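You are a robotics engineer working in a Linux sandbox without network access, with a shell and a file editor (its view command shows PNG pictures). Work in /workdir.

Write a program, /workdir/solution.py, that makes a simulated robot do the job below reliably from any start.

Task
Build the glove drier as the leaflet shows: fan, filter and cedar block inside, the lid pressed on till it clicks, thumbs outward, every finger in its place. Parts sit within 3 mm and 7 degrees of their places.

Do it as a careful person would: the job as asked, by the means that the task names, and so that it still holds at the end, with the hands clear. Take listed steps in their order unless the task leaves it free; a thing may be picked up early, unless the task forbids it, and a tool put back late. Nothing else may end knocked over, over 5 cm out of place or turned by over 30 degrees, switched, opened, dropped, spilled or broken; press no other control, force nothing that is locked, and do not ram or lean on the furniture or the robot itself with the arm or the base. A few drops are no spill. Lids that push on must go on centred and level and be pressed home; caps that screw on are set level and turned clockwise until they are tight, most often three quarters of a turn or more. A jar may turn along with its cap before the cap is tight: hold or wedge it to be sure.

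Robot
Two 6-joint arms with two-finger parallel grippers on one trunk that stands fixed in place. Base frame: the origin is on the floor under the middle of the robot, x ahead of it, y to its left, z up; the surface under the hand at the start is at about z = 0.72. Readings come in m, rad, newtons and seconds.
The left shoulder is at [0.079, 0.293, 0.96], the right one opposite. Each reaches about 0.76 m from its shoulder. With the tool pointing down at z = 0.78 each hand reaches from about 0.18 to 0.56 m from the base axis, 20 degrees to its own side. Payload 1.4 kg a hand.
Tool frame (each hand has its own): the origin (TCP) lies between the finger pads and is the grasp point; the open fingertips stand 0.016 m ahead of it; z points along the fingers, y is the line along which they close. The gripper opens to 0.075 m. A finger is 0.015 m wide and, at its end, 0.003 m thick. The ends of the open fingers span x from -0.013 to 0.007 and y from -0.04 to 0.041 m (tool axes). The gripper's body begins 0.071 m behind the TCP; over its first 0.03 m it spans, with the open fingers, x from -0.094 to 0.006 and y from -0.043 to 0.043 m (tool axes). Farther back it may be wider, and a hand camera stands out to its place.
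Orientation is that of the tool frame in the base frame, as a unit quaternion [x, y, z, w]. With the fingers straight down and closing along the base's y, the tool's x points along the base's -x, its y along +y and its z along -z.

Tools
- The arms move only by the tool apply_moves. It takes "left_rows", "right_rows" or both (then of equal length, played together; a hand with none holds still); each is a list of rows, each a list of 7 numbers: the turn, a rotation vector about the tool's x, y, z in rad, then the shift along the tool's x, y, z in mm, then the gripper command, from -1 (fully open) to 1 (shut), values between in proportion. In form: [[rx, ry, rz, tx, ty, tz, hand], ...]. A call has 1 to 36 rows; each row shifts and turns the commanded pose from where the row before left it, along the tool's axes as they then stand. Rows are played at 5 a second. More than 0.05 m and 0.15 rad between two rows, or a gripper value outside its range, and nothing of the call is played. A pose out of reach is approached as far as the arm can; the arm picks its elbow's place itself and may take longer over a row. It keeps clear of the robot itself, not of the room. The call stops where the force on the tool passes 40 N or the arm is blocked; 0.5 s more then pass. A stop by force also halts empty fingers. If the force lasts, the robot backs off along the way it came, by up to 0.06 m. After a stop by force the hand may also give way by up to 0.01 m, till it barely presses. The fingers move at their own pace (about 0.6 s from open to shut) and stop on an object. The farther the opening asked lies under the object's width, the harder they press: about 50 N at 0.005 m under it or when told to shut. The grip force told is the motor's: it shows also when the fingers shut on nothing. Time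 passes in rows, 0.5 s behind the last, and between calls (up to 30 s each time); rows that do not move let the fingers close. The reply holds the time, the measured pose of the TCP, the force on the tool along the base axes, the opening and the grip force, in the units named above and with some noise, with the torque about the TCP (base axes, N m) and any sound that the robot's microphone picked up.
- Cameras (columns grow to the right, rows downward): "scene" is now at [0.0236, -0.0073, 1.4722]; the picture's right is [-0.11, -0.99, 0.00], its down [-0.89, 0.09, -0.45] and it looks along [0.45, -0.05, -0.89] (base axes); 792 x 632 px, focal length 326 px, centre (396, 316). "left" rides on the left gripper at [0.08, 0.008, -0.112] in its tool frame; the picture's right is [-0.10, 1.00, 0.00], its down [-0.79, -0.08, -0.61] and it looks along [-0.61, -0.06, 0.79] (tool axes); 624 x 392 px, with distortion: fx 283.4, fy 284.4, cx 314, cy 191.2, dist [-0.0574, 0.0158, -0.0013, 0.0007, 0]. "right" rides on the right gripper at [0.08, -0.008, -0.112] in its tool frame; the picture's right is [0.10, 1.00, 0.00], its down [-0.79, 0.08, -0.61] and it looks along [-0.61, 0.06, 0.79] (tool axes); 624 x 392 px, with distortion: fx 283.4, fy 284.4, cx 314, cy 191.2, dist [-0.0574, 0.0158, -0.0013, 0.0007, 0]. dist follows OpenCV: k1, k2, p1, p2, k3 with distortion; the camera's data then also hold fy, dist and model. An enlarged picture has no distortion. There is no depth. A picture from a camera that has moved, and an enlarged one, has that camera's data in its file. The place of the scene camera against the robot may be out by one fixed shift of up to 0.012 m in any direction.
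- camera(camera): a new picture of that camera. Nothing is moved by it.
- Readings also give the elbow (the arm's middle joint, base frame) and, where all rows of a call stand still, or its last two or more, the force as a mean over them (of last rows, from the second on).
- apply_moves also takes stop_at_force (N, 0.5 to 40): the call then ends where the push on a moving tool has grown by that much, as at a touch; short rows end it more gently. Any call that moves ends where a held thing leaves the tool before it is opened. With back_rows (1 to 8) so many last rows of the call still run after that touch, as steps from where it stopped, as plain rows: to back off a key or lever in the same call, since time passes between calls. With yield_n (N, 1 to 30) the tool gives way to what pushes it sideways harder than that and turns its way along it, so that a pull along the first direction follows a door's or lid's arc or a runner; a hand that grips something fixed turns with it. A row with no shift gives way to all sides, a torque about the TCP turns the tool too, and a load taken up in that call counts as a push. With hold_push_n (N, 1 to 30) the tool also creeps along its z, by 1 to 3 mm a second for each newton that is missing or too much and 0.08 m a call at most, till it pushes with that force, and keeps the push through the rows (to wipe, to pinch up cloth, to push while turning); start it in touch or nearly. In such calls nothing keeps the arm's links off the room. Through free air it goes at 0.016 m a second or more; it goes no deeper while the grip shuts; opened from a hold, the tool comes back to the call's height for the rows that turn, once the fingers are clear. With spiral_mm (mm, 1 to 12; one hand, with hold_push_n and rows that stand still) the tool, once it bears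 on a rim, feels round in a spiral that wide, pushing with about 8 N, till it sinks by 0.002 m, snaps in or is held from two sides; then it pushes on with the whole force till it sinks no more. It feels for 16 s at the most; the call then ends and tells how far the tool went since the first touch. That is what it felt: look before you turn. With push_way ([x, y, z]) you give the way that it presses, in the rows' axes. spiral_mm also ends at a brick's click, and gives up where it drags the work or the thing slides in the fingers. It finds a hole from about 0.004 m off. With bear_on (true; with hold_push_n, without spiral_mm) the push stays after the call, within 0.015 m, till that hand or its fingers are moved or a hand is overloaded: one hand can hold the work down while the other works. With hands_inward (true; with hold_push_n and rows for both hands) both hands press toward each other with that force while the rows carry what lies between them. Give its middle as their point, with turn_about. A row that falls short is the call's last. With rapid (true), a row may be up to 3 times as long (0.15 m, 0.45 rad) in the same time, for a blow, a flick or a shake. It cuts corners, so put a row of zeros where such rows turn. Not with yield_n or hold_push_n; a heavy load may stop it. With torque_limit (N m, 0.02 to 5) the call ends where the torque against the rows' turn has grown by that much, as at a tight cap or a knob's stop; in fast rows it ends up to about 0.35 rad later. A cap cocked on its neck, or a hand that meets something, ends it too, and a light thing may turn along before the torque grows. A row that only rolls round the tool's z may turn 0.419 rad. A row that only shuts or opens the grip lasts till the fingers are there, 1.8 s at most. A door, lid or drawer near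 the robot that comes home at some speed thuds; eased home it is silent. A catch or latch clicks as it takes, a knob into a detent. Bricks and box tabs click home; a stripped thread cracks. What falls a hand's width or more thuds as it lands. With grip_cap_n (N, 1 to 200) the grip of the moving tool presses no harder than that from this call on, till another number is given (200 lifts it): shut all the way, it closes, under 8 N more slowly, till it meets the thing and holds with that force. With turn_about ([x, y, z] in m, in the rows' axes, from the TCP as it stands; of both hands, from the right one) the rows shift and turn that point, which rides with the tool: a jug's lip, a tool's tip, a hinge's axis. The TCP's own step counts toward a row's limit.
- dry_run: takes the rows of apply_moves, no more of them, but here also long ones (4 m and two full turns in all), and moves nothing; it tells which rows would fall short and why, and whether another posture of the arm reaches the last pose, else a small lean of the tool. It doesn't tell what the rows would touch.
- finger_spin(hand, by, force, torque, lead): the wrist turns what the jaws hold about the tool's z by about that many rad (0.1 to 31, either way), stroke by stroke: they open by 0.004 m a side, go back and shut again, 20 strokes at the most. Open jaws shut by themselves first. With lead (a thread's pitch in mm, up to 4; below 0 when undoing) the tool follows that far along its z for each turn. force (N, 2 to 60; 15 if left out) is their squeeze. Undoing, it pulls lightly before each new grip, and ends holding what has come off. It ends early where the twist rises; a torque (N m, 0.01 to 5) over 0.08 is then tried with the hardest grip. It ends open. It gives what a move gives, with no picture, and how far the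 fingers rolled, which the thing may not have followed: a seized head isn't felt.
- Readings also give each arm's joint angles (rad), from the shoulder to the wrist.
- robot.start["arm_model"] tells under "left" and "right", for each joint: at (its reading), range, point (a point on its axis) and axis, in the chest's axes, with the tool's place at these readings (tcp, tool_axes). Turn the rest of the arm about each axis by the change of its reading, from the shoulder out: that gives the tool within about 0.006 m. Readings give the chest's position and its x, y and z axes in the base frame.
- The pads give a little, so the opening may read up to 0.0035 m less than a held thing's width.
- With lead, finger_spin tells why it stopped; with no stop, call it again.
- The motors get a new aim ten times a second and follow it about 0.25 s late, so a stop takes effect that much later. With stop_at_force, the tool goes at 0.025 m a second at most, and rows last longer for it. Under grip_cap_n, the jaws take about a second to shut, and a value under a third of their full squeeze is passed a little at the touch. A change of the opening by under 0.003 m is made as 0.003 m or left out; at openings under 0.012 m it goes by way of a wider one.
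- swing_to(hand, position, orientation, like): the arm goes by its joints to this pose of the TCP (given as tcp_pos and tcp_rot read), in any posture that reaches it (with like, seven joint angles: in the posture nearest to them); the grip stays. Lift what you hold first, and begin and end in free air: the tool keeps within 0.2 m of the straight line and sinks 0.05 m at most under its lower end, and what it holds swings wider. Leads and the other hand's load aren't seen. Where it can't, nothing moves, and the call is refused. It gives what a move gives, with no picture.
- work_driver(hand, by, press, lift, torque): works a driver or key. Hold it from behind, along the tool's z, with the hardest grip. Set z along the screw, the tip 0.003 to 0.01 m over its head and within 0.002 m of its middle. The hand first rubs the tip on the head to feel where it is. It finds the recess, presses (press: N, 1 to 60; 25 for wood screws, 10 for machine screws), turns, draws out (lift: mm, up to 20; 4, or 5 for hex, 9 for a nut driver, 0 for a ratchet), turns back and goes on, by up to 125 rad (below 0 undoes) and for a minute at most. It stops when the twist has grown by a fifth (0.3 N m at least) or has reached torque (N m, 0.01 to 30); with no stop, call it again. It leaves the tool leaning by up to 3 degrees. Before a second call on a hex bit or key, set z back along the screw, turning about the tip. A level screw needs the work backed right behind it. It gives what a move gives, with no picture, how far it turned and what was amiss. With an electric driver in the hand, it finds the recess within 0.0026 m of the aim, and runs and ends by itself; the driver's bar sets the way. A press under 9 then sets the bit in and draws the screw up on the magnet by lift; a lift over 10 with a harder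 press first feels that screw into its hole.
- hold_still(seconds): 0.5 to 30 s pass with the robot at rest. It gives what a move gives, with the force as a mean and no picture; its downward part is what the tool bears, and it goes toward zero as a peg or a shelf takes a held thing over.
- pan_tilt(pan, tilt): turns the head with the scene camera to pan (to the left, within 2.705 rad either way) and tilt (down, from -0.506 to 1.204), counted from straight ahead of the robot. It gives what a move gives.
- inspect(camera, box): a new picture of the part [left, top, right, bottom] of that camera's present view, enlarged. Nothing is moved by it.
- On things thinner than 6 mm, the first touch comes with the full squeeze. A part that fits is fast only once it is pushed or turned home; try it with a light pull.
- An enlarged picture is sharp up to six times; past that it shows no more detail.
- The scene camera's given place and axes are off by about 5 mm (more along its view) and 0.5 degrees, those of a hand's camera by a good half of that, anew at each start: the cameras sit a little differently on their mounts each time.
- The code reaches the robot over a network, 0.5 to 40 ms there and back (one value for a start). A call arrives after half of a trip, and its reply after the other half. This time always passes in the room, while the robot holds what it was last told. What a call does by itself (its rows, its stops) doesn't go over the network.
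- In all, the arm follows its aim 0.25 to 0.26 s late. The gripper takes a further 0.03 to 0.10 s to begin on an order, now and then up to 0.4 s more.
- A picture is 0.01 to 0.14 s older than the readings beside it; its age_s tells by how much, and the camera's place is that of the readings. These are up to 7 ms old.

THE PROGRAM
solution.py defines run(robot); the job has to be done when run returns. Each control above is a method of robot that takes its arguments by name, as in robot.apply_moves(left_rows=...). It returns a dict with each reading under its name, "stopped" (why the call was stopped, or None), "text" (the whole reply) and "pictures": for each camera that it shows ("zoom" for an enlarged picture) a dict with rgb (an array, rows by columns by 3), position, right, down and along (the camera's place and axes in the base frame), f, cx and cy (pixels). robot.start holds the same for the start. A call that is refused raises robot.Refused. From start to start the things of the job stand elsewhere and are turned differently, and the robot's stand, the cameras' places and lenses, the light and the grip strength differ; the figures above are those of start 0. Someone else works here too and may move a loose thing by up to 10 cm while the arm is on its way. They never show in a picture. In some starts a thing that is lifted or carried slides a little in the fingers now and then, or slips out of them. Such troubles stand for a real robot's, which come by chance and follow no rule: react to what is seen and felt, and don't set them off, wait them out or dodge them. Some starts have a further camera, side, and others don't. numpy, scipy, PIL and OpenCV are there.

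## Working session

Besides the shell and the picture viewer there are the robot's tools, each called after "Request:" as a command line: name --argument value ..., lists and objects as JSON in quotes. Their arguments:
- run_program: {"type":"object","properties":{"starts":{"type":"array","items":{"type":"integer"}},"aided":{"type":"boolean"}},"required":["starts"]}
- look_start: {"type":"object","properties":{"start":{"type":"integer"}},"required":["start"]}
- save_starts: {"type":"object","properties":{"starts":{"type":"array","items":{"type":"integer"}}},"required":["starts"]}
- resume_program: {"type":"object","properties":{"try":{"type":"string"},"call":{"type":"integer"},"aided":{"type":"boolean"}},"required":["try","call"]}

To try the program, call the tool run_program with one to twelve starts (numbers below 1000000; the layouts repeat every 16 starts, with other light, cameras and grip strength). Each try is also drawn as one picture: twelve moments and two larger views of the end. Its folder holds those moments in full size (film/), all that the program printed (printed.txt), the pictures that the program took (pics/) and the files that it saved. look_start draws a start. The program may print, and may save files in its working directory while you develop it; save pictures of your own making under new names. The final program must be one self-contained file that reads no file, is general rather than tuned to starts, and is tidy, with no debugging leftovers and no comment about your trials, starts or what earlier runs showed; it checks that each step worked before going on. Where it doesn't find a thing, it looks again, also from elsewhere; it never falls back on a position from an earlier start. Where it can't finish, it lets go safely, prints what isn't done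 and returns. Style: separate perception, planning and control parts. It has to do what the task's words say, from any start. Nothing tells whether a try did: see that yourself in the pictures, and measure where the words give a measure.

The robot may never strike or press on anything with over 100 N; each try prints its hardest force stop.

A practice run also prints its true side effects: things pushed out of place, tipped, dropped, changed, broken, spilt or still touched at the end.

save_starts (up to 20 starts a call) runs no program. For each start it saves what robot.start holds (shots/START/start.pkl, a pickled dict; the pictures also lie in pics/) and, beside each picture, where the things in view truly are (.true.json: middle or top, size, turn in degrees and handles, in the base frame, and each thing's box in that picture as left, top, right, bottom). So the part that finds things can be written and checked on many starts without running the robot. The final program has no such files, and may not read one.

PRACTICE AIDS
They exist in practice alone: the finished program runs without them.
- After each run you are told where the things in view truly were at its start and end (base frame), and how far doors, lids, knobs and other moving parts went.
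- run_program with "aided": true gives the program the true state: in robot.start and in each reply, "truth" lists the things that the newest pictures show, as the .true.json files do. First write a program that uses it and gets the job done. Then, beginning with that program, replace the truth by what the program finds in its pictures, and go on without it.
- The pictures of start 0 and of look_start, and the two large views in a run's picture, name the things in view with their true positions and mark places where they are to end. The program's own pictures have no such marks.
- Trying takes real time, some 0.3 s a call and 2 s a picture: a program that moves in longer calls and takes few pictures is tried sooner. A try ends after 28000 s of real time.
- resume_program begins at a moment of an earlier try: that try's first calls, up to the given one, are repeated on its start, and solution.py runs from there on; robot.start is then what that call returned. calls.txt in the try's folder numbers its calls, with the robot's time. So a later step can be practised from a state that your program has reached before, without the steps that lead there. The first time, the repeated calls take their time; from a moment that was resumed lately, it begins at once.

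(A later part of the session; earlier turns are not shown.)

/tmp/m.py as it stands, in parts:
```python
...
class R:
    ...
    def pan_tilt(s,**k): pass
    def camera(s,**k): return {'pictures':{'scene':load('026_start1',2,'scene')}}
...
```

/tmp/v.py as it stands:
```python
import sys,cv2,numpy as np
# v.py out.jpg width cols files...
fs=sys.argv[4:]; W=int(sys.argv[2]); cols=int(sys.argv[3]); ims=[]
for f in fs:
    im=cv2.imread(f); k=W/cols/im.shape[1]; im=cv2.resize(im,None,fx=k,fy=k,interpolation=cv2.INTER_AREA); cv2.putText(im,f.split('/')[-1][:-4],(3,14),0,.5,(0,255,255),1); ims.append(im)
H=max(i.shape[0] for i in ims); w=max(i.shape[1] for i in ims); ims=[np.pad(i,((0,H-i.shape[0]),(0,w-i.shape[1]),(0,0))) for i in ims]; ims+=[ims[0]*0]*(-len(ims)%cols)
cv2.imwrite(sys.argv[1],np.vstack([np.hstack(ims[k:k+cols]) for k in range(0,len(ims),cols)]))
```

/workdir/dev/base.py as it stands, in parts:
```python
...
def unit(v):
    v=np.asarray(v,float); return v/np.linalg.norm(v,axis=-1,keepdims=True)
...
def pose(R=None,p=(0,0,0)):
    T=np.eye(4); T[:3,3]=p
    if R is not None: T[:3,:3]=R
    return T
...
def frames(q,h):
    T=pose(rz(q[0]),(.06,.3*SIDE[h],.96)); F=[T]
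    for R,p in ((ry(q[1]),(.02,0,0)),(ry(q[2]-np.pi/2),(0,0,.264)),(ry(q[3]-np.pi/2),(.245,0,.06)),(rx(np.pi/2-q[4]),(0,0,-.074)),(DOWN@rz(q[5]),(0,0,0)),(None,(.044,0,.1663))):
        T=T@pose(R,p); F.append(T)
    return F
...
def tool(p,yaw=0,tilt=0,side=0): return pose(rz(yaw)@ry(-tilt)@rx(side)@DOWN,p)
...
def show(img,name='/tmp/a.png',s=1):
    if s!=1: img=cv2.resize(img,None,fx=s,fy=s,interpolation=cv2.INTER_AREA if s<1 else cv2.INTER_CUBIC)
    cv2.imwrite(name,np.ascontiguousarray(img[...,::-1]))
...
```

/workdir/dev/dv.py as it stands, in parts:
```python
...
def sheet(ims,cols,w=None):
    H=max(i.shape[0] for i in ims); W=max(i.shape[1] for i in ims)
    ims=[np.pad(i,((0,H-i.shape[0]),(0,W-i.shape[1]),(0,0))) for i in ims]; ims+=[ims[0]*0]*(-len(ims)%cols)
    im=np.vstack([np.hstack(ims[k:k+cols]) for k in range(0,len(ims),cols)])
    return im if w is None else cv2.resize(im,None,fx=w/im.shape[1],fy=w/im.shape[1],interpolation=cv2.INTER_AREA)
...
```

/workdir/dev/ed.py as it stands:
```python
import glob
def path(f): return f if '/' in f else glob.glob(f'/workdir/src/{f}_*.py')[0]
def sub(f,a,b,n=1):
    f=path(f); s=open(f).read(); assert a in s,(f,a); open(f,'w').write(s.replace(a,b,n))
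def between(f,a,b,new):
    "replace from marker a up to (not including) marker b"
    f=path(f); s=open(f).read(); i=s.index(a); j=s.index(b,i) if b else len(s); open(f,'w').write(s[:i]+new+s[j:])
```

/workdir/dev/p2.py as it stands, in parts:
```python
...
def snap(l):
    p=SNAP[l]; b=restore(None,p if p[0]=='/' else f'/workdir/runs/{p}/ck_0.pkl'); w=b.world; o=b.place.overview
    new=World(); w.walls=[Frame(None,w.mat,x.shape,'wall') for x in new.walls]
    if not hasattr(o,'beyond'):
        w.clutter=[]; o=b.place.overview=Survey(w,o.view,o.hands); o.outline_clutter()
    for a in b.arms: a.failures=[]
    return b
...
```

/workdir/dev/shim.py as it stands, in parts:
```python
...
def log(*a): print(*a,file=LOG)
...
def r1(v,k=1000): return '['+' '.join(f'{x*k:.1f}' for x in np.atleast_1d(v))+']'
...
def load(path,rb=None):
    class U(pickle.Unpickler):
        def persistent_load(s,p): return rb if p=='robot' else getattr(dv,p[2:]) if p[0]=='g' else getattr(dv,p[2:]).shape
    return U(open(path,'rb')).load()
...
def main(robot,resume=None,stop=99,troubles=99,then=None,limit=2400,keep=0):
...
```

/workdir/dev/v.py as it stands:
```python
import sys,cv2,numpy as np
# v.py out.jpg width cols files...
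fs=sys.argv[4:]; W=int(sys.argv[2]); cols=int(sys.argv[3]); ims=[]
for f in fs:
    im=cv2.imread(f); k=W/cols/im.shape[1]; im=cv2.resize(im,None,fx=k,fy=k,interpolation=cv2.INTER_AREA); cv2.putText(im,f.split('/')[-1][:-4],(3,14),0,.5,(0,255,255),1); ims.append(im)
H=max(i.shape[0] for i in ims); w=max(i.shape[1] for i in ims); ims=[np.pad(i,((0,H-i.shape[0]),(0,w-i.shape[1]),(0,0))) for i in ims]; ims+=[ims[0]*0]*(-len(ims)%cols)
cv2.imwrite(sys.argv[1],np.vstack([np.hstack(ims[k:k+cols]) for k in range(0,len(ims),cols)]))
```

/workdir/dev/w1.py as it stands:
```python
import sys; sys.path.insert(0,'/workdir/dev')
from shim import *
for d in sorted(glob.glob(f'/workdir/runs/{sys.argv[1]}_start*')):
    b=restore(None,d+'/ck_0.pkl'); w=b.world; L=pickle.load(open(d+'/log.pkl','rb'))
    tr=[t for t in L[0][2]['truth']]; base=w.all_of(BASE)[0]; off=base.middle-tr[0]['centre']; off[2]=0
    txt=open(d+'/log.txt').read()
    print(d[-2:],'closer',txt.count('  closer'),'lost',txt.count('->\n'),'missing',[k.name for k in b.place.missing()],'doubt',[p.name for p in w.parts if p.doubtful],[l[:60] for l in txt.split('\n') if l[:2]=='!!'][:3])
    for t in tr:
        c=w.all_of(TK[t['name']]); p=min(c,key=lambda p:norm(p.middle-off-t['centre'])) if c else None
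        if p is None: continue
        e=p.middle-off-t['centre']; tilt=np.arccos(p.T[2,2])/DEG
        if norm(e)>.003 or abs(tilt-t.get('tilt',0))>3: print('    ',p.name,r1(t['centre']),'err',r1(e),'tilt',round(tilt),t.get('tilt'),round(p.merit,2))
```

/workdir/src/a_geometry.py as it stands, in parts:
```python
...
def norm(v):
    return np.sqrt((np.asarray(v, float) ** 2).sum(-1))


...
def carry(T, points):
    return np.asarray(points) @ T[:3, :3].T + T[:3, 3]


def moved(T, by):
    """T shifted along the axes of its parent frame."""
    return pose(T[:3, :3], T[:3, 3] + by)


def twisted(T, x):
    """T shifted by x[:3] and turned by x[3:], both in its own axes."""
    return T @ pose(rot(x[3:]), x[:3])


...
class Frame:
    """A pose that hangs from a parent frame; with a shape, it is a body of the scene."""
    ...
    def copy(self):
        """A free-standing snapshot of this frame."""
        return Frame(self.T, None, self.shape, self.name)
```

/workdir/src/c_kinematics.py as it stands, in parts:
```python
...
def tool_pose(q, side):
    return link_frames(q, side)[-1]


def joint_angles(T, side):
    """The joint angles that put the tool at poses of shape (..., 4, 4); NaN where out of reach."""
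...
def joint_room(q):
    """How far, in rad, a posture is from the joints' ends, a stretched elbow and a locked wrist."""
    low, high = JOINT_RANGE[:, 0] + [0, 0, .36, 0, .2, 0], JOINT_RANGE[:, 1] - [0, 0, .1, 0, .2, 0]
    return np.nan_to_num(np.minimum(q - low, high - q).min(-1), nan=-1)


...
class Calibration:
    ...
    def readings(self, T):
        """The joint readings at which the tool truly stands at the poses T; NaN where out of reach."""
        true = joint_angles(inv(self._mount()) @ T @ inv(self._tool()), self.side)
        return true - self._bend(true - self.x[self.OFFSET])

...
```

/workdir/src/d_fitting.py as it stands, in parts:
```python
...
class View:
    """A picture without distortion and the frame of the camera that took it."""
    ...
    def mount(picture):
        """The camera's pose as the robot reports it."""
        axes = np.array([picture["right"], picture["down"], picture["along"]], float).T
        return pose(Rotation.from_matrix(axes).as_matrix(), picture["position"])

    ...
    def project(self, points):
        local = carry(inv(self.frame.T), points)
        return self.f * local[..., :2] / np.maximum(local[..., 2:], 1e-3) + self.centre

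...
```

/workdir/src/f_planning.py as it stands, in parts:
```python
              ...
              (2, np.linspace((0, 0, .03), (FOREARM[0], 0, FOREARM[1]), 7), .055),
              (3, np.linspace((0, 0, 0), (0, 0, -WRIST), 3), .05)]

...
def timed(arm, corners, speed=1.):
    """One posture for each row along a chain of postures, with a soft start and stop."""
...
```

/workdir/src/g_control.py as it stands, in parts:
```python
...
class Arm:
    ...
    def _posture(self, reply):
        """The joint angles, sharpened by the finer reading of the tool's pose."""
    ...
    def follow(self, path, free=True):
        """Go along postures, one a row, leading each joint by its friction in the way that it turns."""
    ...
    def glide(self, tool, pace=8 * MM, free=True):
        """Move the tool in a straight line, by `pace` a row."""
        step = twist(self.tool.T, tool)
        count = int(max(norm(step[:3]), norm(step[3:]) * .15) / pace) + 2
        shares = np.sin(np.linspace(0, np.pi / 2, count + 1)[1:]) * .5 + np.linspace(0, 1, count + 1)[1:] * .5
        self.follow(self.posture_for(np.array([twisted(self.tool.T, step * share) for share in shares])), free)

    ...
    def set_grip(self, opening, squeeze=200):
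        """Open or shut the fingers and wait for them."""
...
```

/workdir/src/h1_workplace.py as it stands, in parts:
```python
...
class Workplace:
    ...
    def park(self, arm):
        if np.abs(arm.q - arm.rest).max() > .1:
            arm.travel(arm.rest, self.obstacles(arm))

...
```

```bash
cd /workdir; mkdir -p snaps; for s in 48 46 51 60; do cp runs/029_start$s/ck_0.pkl snaps/$((s%16)).pkl; done; python dev/w1.py 029; cat runs/029_start60/log.txt | grep -E "closer|!!" | cut -c1-150; python dev/p3.py 1 181 -363 4 197 -239 4 201 210 5 182 -262 5 258 -137
```

```text
  closer [619.3 -79.3 729.0] thumb -> thumb 0.94 [619.4 -79.4 729.0] tilt 90 
  closer [545.4 -459.8 737.0] long finger -> long finger 0.96 [526.8 -442.6 766.5] tilt 0  palm? 0.48 [621.5 -410.3 735.1] tilt 85 
  closer [377.9 414.0 753.9] wrist tube -> wrist tube? 0.56 [377.4 413.2 753.7] tilt 14 
  closer [621.5 -410.3 735.1] palm ->
  closer [377.4 413.2 753.7] wrist tube -> wrist tube? 0.60 [378.7 414.5 753.8] tilt 14 
  closer [601.0 -377.9 735.0] None ->
  closer [541.8 -167.7 735.0] None ->
  closer [483.1 222.5 735.0] None ->
  closer [510.2 -617.6 735.0] None ->
  closer [542.4 12.3 735.0] None ->
  closer [210.4 -556.5 735.0] None ->
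  closer [360.8 -437.1 735.0] None ->
  closer [363.9 432.9 735.0] None ->
  closer [483.6 372.5 735.0] None ->
  closer [603.3 282.1 735.0] None ->
  closer [273.5 343.2 735.0] None ->
  closer [421.1 -347.3 735.0] None ->
  closer [541.3 -287.7 735.0] None ->
  closer [572.9 162.2 735.0] None ->
  closer [423.2 252.7 735.0] None ->
  closer [451.7 -197.4 735.0] None ->
  closer [542.1 -77.7 735.0] None ->
  closer [601.0 -377.9 735.0] None ->
  closer [330.9 -407.0 735.0] None ->
  closer [600.8 -437.9 735.0] None -> palm? 0.75 [622.0 -409.3 734.0] tilt 90 
  closer [622.0 -409.3 734.0] palm ->
cedar block [181.4 -363.1 738.6] X [0.9 0.1 0.4] Z [-0.4 0.0 0.9] finite [ 8 50] of 152
Counter({"the robot's trunk24": 54, 'table1': 2, 'mat0': 2})
  -8.4 mat0 1.0 1 74 z [-0.7 -0.1 -0.7] x [-0.7 -0.0 0.7] [-0.2 0.9 2.1 0.9 1.8 -0.1]
  -8.4 mat0 1.0 1 39 z [-0.7 -0.1 -0.7] x [-0.7 -0.0 0.7] [-0.2 0.9 2.1 0.9 1.8 -0.1]
  -18.1 the robot's trunk24 0.7 1 72 z [-0.6 -0.1 -0.8] x [-0.8 -0.1 0.6] [-0.2 0.8 2.2 0.7 1.8 -0.1]
  -18.1 the robot's trunk24 0.7 1 41 z [-0.6 -0.1 -0.8] x [-0.8 -0.1 0.6] [-0.2 0.8 2.2 0.7 1.8 -0.1]
cedar block [196.7 -238.8 741.0] X [0.1 1.0 -0.0] Z [0.0 0.0 1.0] finite [44 68] of 152
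Counter({"the robot's trunk24": 92, 'wrist tube17': 6, 'table1': 6, 'little finger9': 4, 'lid6': 2, 'mat0': 2})
  -8.3 lid6 1.0 1 68 z [-0.1 -0.7 -0.7] x [-0.1 -0.7 0.7] [0.9 0.9 2.2 0.9 1.9 -0.4]
  -8.3 lid6 1.0 1 45 z [-0.1 -0.7 -0.7] x [-0.1 -0.7 0.7] [0.9 0.9 2.2 0.9 1.9 -0.4]
  -8.9 little finger9 0.6 1 28 z [-0.6 0.1 -0.8] x [-0.8 0.1 0.6] [0.2 0.8 2.1 0.9 1.4 0.2]
  -8.9 little finger9 0.6 1 9 z [-0.6 0.1 -0.8] x [-0.8 0.1 0.6] [0.2 0.8 2.1 0.9 1.4 0.2]
fan [200.9 210.6 741.0] X [1.0 0.0 0.0] Z [0.0 0.0 1.0] finite [249 126] of 480
Counter({"the robot's trunk24": 285, 'palm17': 40, 'table1': 26, 'wrist tube19': 17, 'medium finger13': 3, 'thumb9': 2, 'lid6': 1, 'base5': 1})
  -7.2 wrist tube19 1.4 0 6 z [-0.1 -0.4 -0.9] x [-0.2 -0.9 0.4] [0.1 0.4 2.7 0.1 2.0 -1.2]
  -9.2 wrist tube19 1.3 0 12 z [-0.2 -0.7 -0.7] x [-0.2 -0.7 0.7] [0.3 0.8 2.5 0.4 2.3 -0.8]
  -9.2 wrist tube19 1.2 0 8 z [-0.1 -0.5 -0.9] x [-0.2 -0.8 0.5] [0.2 0.5 2.7 0.2 2.1 -1.0]
  -9.3 wrist tube19 1.2 0 10 z [-0.2 -0.6 -0.8] x [-0.2 -0.8 0.6] [0.3 0.6 2.6 0.3 2.2 -0.9]
cedar block [181.7 -262.0 738.0] X [0.9 0.1 0.4] Z [-0.4 0.0 0.9] finite [14 42] of 152
Counter({"the robot's trunk24": 54, 'wrist tube20': 2})
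  -13.7 wrist tube20 0.9 1 74 z [-0.7 -0.1 -0.7] x [-0.7 -0.0 0.7] [0.2 0.9 2.1 1.0 1.6 0.1]
  -13.7 wrist tube20 0.9 1 39 z [-0.7 -0.1 -0.7] x [-0.7 -0.0 0.7] [0.2 0.9 2.1 1.0 1.6 0.1]
  -19.5 the robot's trunk24 0.7 1 72 z [-0.6 -0.1 -0.8] x [-0.8 -0.1 0.6] [0.3 0.8 2.2 0.8 1.6 0.1]
  -19.5 the robot's trunk24 0.7 1 41 z [-0.6 -0.1 -0.8] x [-0.8 -0.1 0.6] [0.3 0.8 2.2 0.8 1.6 0.1]
filter [258.1 -137.5 744.0] X [-0.8 0.5 0.0] Z [0.0 0.0 1.0] finite [25 75] of 196
Counter({"the robot's trunk24": 77, 'wrist tube19': 16, 'table1': 3, 'free': 2, 'mat0': 2})
  3.8 the robot's trunk24 1.2 1 12 z [-0.2 0.1 -1.0] x [0.8 -0.5 -0.3] [0.7 0.4 2.4 0.5 1.3 -1.9]
  3.8 the robot's trunk24 1.2 1 21 z [-0.2 0.1 -1.0] x [0.8 -0.5 -0.3] [0.7 0.4 2.4 0.5 1.3 -1.9]
  -0.5 the robot's trunk24 4.0 0 15 z [-0.1 0.1 -1.0] x [-0.8 0.5 0.1] [-1.2 1.3 0.6 1.2 1.6 -0.6]
  -0.5 the robot's trunk24 4.0 0 18 z [-0.1 0.1 -1.0] x [-0.8 0.5 0.1] [-1.2 1.3 0.6 1.2 1.6 -0.6]Traceback (most recent call last):
  File "/workdir/dev/w1.py", line 5, in <module>
    tr=[t for t in L[0][2]['truth']]; base=w.all_of(BASE)[0]; off=base.middle-tr[0]['centre']; off[2]=0
                   ~~~~~~~^^^^^^^^^
KeyError: 'truth'
```

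```bash
cd /workdir; python dev/v.py /tmp/a.jpg 1600 2 runs/029_start60/film/$(ls runs/029_start60/film | sed -n 3p) $(ls runs/029_start60/ov/*c.jpg | sed -n '4p;6p;26p'); ls runs/029_start60/film; grep -l . shots/3/*.true.json | head -3; python - <<'E'
import json,glob
for s in range(16):
    for f in glob.glob(f'/workdir/shots/{s}/**/*scene*.true.json',recursive=True)[:1]:
        t=json.load(open(f)); t=t if isinstance(t,list) else t.get('things',t)
        print(s,t[0]['centre'][:2],[(x['name'][:9],x['centre'],x.get('yaw'),x.get('tilt')) for x in t if x.get('tilt') and 'tube' not in x['name'][-5:] or x.get('tilt') and 'wrist' in x['name']])
E
```

```text
00_0s.png
01_5s.png
02_37s.png
03_50s.png
04_74s.png
05_94s.png
06_125s.png
07_143s.png
08_170s.png
09_192s.png
10_236s.png
11_261s.png
0 [0.47, 0.0] [('air filte', [0.407, -0.45, 0.743], -176.0, 9)]
1 [0.42, -0.1] [('cedar blo', [0.182, -0.364, 0.738], 98.0, 24)]
2 [0.42, -0.05] []
3 [0.47, 0.0] [('air filte', [0.279, -0.465, 0.73], 90.0, 95), ('drier pal', [0.411, 0.509, 0.734], -12.0, 90)]
4 [0.42, -0.05] [('drier pal', [0.397, -0.555, 0.734], 174.0, 90)]
5 [0.42, 0.05] [('cedar blo', [0.182, -0.262, 0.738], -82.0, 24), ('drier pal', [0.36, 0.391, 0.769], -82.0, 2)]
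6 [0.47, 0.0] []
7 [0.47, 0.0] []
8 [0.426, -0.034] []
9 [0.42, -0.05] []
10 [0.42, -0.05] [('cedar blo', [0.366, -0.496, 0.74], 136.0, 17), ('drier pal', [0.505, 0.447, 0.734], 9.0, 90)]
11 [0.47, 0.0] [('fan wheel', [0.592, 0.406, 0.738], 166.0, 14), ('cedar blo', [0.286, -0.447, 0.739], -81.0, 17)]
12 [0.47, -0.05] [('wrist tub', [0.374, 0.411, 0.754], 106.0, 14), ('drier pal', [0.62, -0.413, 0.734], -92.0, 90)]
13 [0.42, 0.0] [('wrist tub', [0.555, 0.391, 0.754], 140.0, 11), ('drier pal', [0.213, -0.473, 0.759], -128.0, 28)]
14 [0.42, -0.05] []
15 [0.47, 0.0] [('drier pal', [0.562, -0.496, 0.734], -173.0, 90)]grep: shots/3/*.true.json: No such file or directory
```

View /tmp/a.jpg

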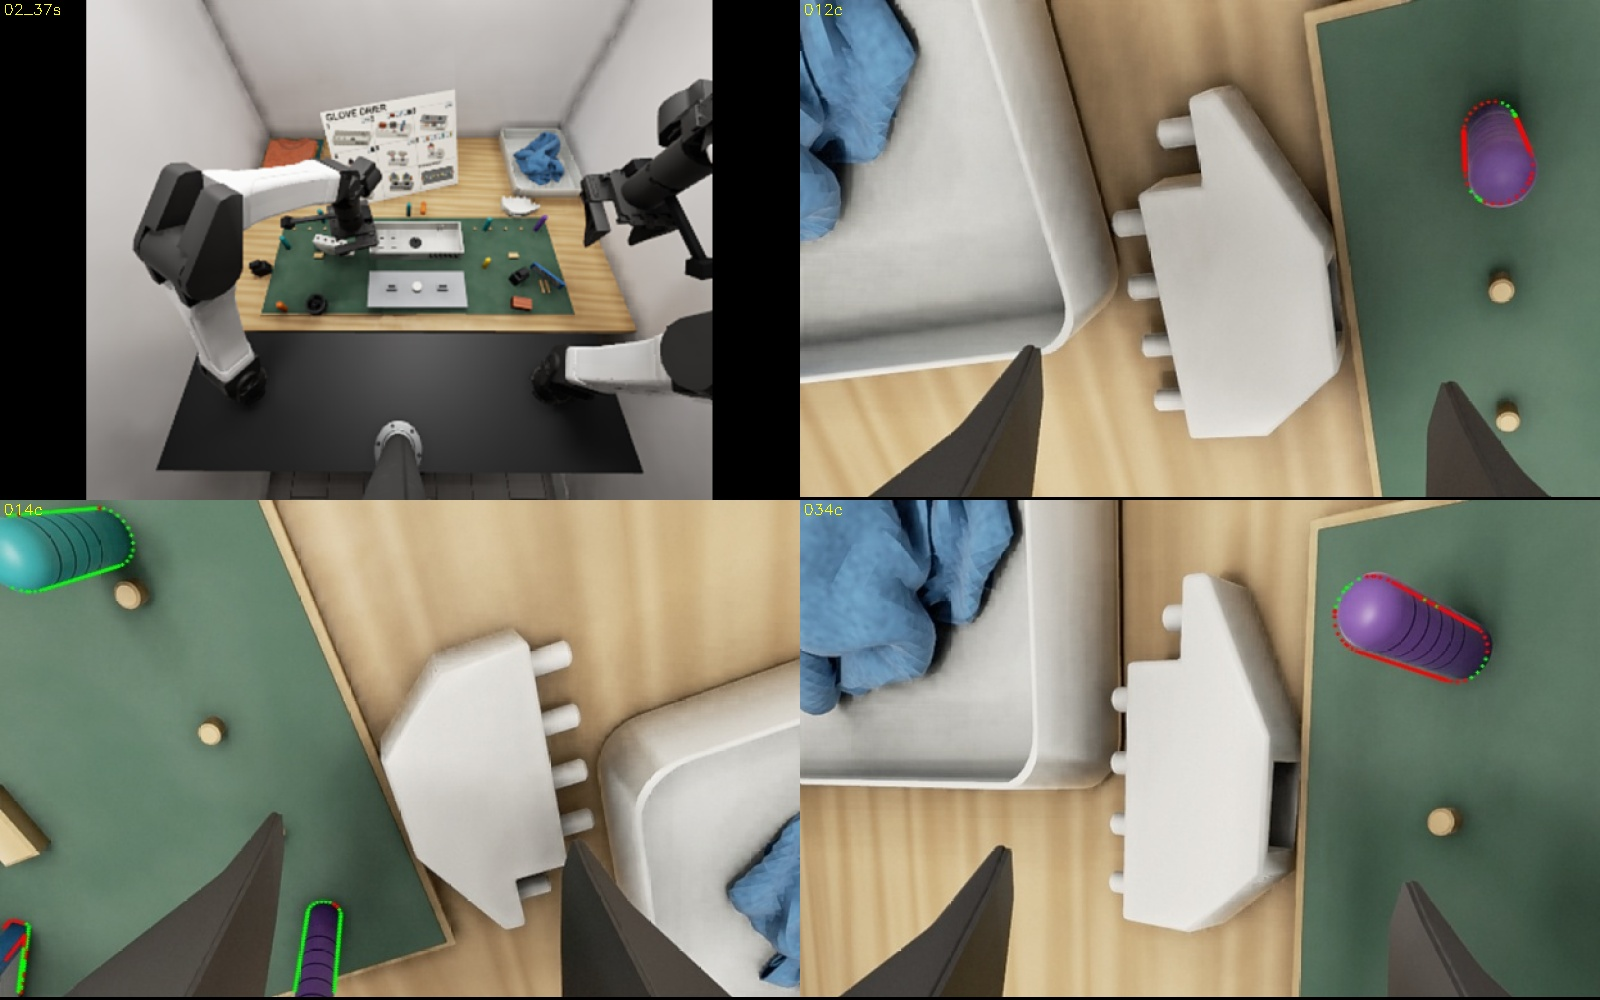

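```bash
cd /workdir; cat > /tmp/t.py <<'E'
import sys; sys.path.insert(0,'/workdir/dev')
from p2 import *
ims=[]
for l in (13,4,10):
    b=snap(l); w=b.world; v=b.place.overview.view; im=v.image.copy()
    for y,c in ((598,(255,0,0)),(560,(0,0,255))):
        for s in (1,-1):
            p=v.project(carry(w.mat.T,np.c_[np.linspace(-272,500,40),[s*y]*40,[-9]*40]*MM))
            for q in p: cv2.circle(im,tuple(int(x) for x in q),3,c,-1)
    print(l,r1(w.mat.T[:3,3]),im.shape); ims.append(im)
show(sheet(ims,2,1800),'/tmp/a.jpg')
E
python /tmp/t.py; grep -E "!!" runs/028_start45/log.txt | cut -c1-250; ls runs/028_start45/film
```

```text
13 [419.3 0.5 729.0] (1262, 2376, 3)
4 [419.0 -49.8 729.0] (1262, 2376, 3)
10 [418.4 -50.4 729.0] (1262, 2376, 3)
!! t=91 no closer look: the right arm was stopped: stopped in row 3 (right hand): the arm was blocked (forearm on something outside); the commanded pose is now the measured one
!! t=93 no closer look: the right arm was stopped: stopped in row 6 (right hand): the arm was blocked; the commanded pose is now the measured one
00_0s.png
01_6s.png
02_6s.png
03_27s.png
04_37s.png
05_45s.png
06_50s.png
07_60s.png
08_69s.png
09_89s.png
10_99s.png
11_103s.png
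```

View /tmp/a.jpg

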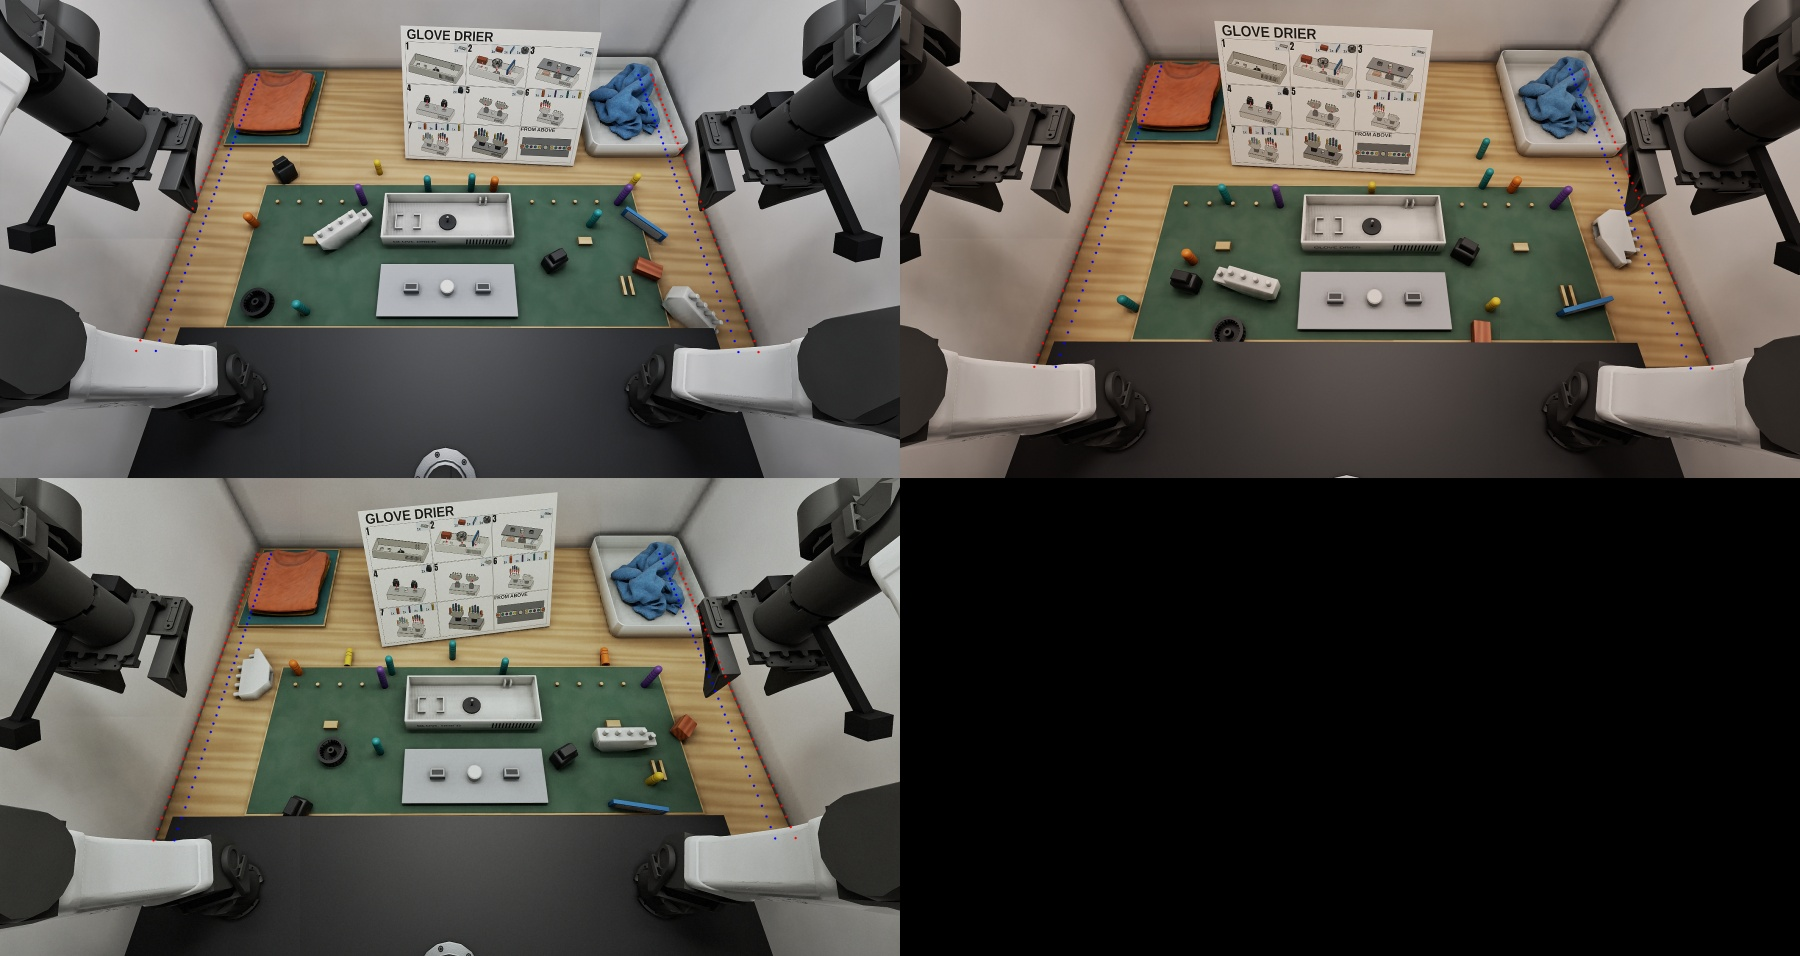

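```bash
cd /workdir; cat > /tmp/t.py <<'E'
import sys; sys.path.insert(0,'/workdir/dev')
from p2 import *
L=pickle.load(open('/workdir/runs/028_start45/log.pkl','rb')); b=snap(13); arm=b.arms[1]
for i,(n,k,r) in enumerate(L):
    if 84<r.get('clock',0)<97 and 'right_tcp_pos' in r and n in('apply_moves','swing_to'):
        q=arm._posture(r); F=arm.model.frames(q)
        print(i,n,len(k.get('right_rows',[])),r['clock'],r1(q,1),'elbow',r1(F[2][:3,3]),'j4',r1(F[3][:3,3]),'w',r1(F[4][:3,3]),'tcp',r1(F[6][:3,3]),r['right_wrist_force'],(r['stopped'] or '')[:60])
        if r['stopped']:
            T=tool_pose(last,-1)
            for row in k['right_rows'][:8]:
                T=twisted(T,np.r_[np.array(row[3:6])*MM,row[:3]]); qq=joint_angles(T,-1); F=arm.model.frames(qq); print('     ',r1(qq,1),r1(F[3][:3,3]),r1(F[4][:3,3]))
        last=q
E
python /tmp/t.py; python dev/v.py /tmp/a.jpg 1400 2 runs/028_start45/film/09_89s.png runs/028_start45/film/10_99s.png
```

```text
52 apply_moves 36 89.2 [-1.1 -0.1 2.0 1.4 1.4 0.7] elbow [52.9 -295.4 1219.8] j4 [176.6 -514.9 1209.5] w [171.7 -505.7 1136.3] tcp [194.9 -427.4 985.4] [3.6, 0.9, 0.1] 
53 apply_moves 19 90.2 [-1.1 -0.1 2.0 1.4 1.3 0.7] elbow [51.2 -292.2 1219.4] j4 [170.7 -514.1 1209.4] w [165.6 -504.0 1136.2] tcp [193.8 -424.0 987.2] [0.2, 0.3, -0.4] stopped in row 3 (right hand): the arm was blocked (forearm 
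      [-1.1 -0.1 2.0 1.4 1.3 0.7] [167.4 -517.1 1209.1] [162.9 -507.6 1135.8]
      [-1.1 -0.1 2.0 1.4 1.3 0.8] [158.2 -518.9 1208.6] [154.0 -509.2 1135.4]
      [-1.2 -0.1 2.0 1.4 1.3 0.9] [149.1 -520.3 1208.1] [145.2 -510.4 1134.9]
      [-1.2 -0.1 2.0 1.4 1.3 0.9] [140.0 -521.3 1207.6] [136.4 -511.2 1134.4]
      [-1.2 -0.1 2.0 1.4 1.3 1.0] [130.9 -522.0 1207.1] [127.7 -511.7 1133.9]
      [-1.3 -0.1 2.0 1.4 1.2 1.1] [121.9 -522.3 1206.5] [119.1 -511.8 1133.3]
      [-1.3 -0.2 2.0 1.4 1.2 1.1] [113.0 -522.3 1205.9] [110.5 -511.6 1132.7]
      [-1.4 -0.2 2.0 1.4 1.2 1.2] [104.1 -521.9 1205.3] [102.1 -511.1 1132.1]
54 swing_to 0 90.9 [-1.1 -0.1 2.0 1.4 1.3 0.7] elbow [51.2 -292.1 1219.4] j4 [170.8 -514.0 1209.4] w [165.6 -503.9 1136.3] tcp [193.7 -423.8 987.2] [-0.5, -0.3, -0.1] 
58 apply_moves 19 92.7 [-1.2 -0.1 2.0 1.4 1.3 0.9] elbow [47.6 -282.6 1218.2] j4 [148.5 -513.6 1207.4] w [144.2 -503.0 1134.3] tcp [194.1 -425.6 989.5] [-0.3, 0.0, 0.0] stopped in row 6 (right hand): the arm was blocked; the comm
      [-1.1 -0.1 2.0 1.4 1.3 0.8] [164.9 -511.9 1209.3] [160.6 -502.9 1136.0]
      [-1.1 -0.1 2.0 1.4 1.3 0.8] [158.9 -513.1 1208.3] [155.0 -504.2 1134.9]
      [-1.2 -0.1 2.0 1.4 1.3 0.9] [149.8 -514.6 1206.6] [146.3 -505.8 1133.2]
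      [-1.2 -0.1 2.0 1.4 1.3 0.9] [140.5 -516.0 1204.9] [137.3 -507.0 1131.5]
      [-1.2 -0.1 2.0 1.4 1.3 1.0] [131.1 -516.9 1203.1] [128.3 -507.8 1129.8]
      [-1.3 -0.2 2.0 1.4 1.2 1.1] [121.8 -517.5 1201.4] [119.3 -508.3 1128.0]
      [-1.3 -0.2 2.1 1.4 1.2 1.2] [112.6 -517.6 1199.6] [110.5 -508.3 1126.2]
      [-1.4 -0.2 2.1 1.4 1.2 1.2] [103.4 -517.4 1197.8] [101.7 -508.0 1124.4]
59 swing_to 0 93.4 [-1.2 -0.1 2.0 1.4 1.3 0.9] elbow [47.7 -282.6 1218.2] j4 [148.5 -513.6 1207.4] w [144.2 -502.9 1134.3] tcp [193.9 -425.3 989.7] [0.4, -0.5, 0.3] 
```

```bash
cd /workdir; cat > solution.py <<'E'
import sys; sys.path.insert(0,'/workdir/dev')
from shim import *
def then(b):
    rb=RB[0]; w=b.world; arm=b.arms[1]
    for a in b.arms: b.place.park(a)
    for k,(p,t) in enumerate([(-1.3,.5),(1.3,.5),(0,.3)]):
        rb.pan_tilt(pan=p,tilt=t); show(rb.camera(camera='scene')['pictures']['scene']['rgb'],f'room{k}.jpg')
    rb.pan_tilt(pan=-.7,tilt=.9)
    arm.set_grip(0)
    for z in (.8,.95,1.1,1.2):
        c=[pose(rot(Z*(-np.pi/2+yaw))@rot(-Y*lean)@DOWNWARD,(x,w.mat.T[1,3]-.51,z)) for lean in (1.5,1.3,1.1,.9) for x in (.3,.36,.42) for yaw in (0,.3,.6)]
        T=max(c,key=lambda T:min(joint_room(arm.model.readings(moved(T,-Y*d))) for d in (0,.09))-.3*(1+T[1,2]))
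        q0=arm.q
        arm.follow(timed(arm,[arm.q,arm.model.readings(moved(T,(0,.03,.04))),arm.model.readings(T)],.7))
        for d in np.arange(.01,.11,.01):
            try: arm.glide(moved(T,-Y*d),.004)
            except Trouble as t: log(t); break
            tip=carry(arm.tool.T,(0,0,.0154))
            if norm(arm.tool.T[:3,3]-moved(T,-Y*d)[:3,3])>.008: break
        log(z,round(d,2),r1(tip-w.mat.T[:3,3]*Y),r1(arm.tool.T[:3,2],1),arm.reply['right_wrist_force'],r1(arm.model.frames(arm.q)[3][:3,3]))
        arm.follow(timed(arm,[arm.q,arm.model.readings(T),arm.model.readings(moved(T,(0,.03,.04)))],.7))
def run(robot): main(robot,resume='029_start48/ck_0.pkl',then=then)
E
cat runs/029_start48/ck.txt
```

```text
0 46
```

Request:
resume_program --try "029_start48" --call 46

```text
start 48: the program ran to its end; ended at 171 s after 51 calls; force stops 0; side effects: none; picture: runs/030_start48/film.png
truly, at the start (base frame, m): glove drier base middle [0.47, 0.0, 0.752], turned -90.0 degrees; fan wheel middle [0.417, 0.377, 0.741], turned 118.0 degrees; air filter middle [0.407, -0.45, 0.743], turned -176.0 degrees; cedar block middle [0.262, -0.438, 0.741], turned -174.0 degrees; wrist tube middle [0.248, 0.256, 0.758], turned 47.0 degrees; drier palm middle [0.303, 0.202, 0.768], turned 180.0 degrees; little finger tube middle [0.615, 0.081, 0.745], turned -97.0 degrees; medium finger tube middle [0.33, 0.286, 0.761], turned 118.0 degrees; long finger tube middle [0.525, 0.195, 0.766], turned -90.0 degrees; medium finger tube middle [0.589, -0.013, 0.752], turned 60.0 degrees; thumb tube middle [0.302, 0.339, 0.753], turned 152.0 degrees; wrist tube middle [0.254, -0.376, 0.758], turned 45.0 degrees; drier palm middle [0.392, -0.289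, 0.768], turned 67.0 degrees; little finger tube middle [0.422, -0.165, 0.754], turned 26.0 degrees; medium finger tube middle [0.575, 0.128, 0.761], turned -97.0 degrees; long finger tube middle [0.525, -0.395, 0.766], turned -90.0 degrees
truly, at the end (base frame, m): glove drier base middle [0.47, 0.0, 0.752], turned -90.0 degrees; fan wheel middle [0.417, 0.377, 0.741], turned 118.0 degrees; air filter middle [0.407, -0.45, 0.743], turned -176.0 degrees; cedar block middle [0.262, -0.438, 0.741], turned -174.0 degrees; wrist tube middle [0.248, 0.256, 0.758], turned 47.0 degrees; drier palm middle [0.303, 0.202, 0.768], turned 180.0 degrees; little finger tube middle [0.615, 0.081, 0.745], turned -97.0 degrees; medium finger tube middle [0.33, 0.286, 0.761], turned 118.0 degrees; long finger tube middle [0.525, 0.195, 0.766], turned -90.0 degrees; medium finger tube middle [0.589, -0.013, 0.752], turned 60.0 degrees; thumb tube middle [0.302, 0.339, 0.753], turned 152.0 degrees; wrist tube middle [0.254, -0.376, 0.758], turned 45.0 degrees; drier palm middle [0.392, -0.289, 0.768], turned 67.0 degrees; little finger tube middle [0.422, -0.165, 0.754], turned 26.0 degrees; medium finger tube middle [0.575, 0.128, 0.761], turned -97.0 degrees; long finger tube middle [0.525, -0.395, 0.766], turned -90.0 degrees
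```

```bash
cd /workdir; cat runs/030_start48/log.txt | cut -c1-200; python dev/v.py /tmp/a.jpg 1600 3 runs/030_start48/room*.jpg
```

```text
0.8 0.08 [422.1 -591.7 788.6] [0.2 -0.7 -0.6] [-8.1, 12.1, 3.8] [348.5 -468.5 992.2]
0.95 0.08 [424.7 -586.0 937.4] [0.4 -0.6 -0.6] [-9.8, 14.2, 1.2] [317.4 -473.8 1137.3]
1.1 0.09 [306.3 -600.5 1091.3] [0.5 -0.7 -0.5] [-4.8, 9.6, 0.3] [182.9 -448.6 1252.0]
1.2 0.09 [308.3 -602.2 1192.9] [0.6 -0.8 -0.3] [-3.5, 9.8, -3.4] [166.8 -428.2 1308.4]
END t=171 real 58 cpu 2 {'apply_moves': (44, 51), 'pan_tilt': (4, 5), 'cameras': (3, 2)}
```

View /tmp/a.jpg

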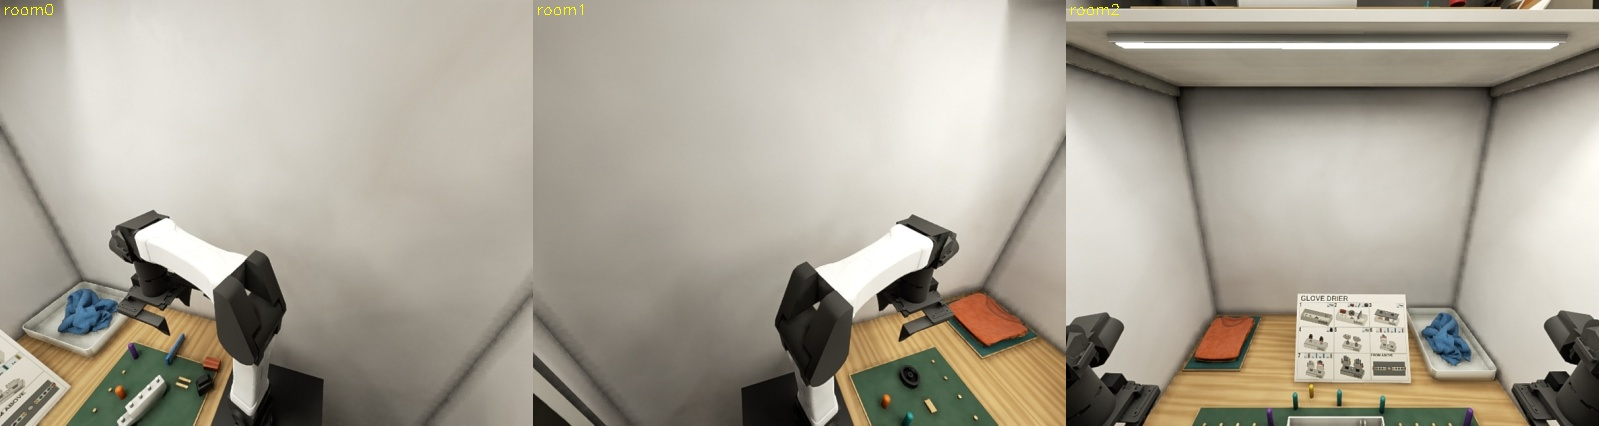

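```bash
cd /workdir; python - <<'E'
import sys; sys.path.insert(0,'dev')
from ed import *
sub('f',"""(3, np.linspace((0, 0, 0), (0, 0, -WRIST), 3), .05)]""","""(3, np.linspace((0, 0, 0), (0, 0, -WRIST), 3), .05),
              (3, np.linspace((.03, 0, -.02), (.06, 0, -WRIST), 3), .048)]""")
E
cat > /tmp/t.py <<'E'
import sys; sys.path.insert(0,'/workdir/dev')
from p2 import *
import inspect
L=pickle.load(open('/workdir/runs/030_start48/log.pkl','rb')); b=snap(0); ims=[]; k=0
for n,kw,r in L:
    if n=='pan_tilt': last=r
    if n=='camera':
        p=dict(r['pictures']['scene']); p['rgb']=np.array(cv2.imread(f'/workdir/runs/030_start48/room{k}.jpg')[...,::-1]); k+=1
        v=View.of(p,Frame(View.mount(p))); im=cv2.resize(v.image,None,fx=3,fy=3)
        for a in b.arms:
            F=a.model.frames(a._posture(last))
            for link,balls,rad in LIMB_BALLS:
                for c in carry(F[link],balls):
                    d=np.random.randn(400,3); P=c+unit(d)*rad
                    if (carry(inv(v.frame.T),P)[:,2]>.05).all(): cv2.polylines(im,[cv2.convexHull((v.project(P)*3).astype(np.int32))],True,(255,0,0),1)
        ims.append([im[850:1800,300:1500],im[850:1800,900:2100],im[1200:1896,0:880]][k-1])
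show(sheet([cv2.resize(i,(700,550)) for i in ims],3),'/tmp/a.jpg')
E
python /tmp/t.py && echo ok
```

```text
ok
```

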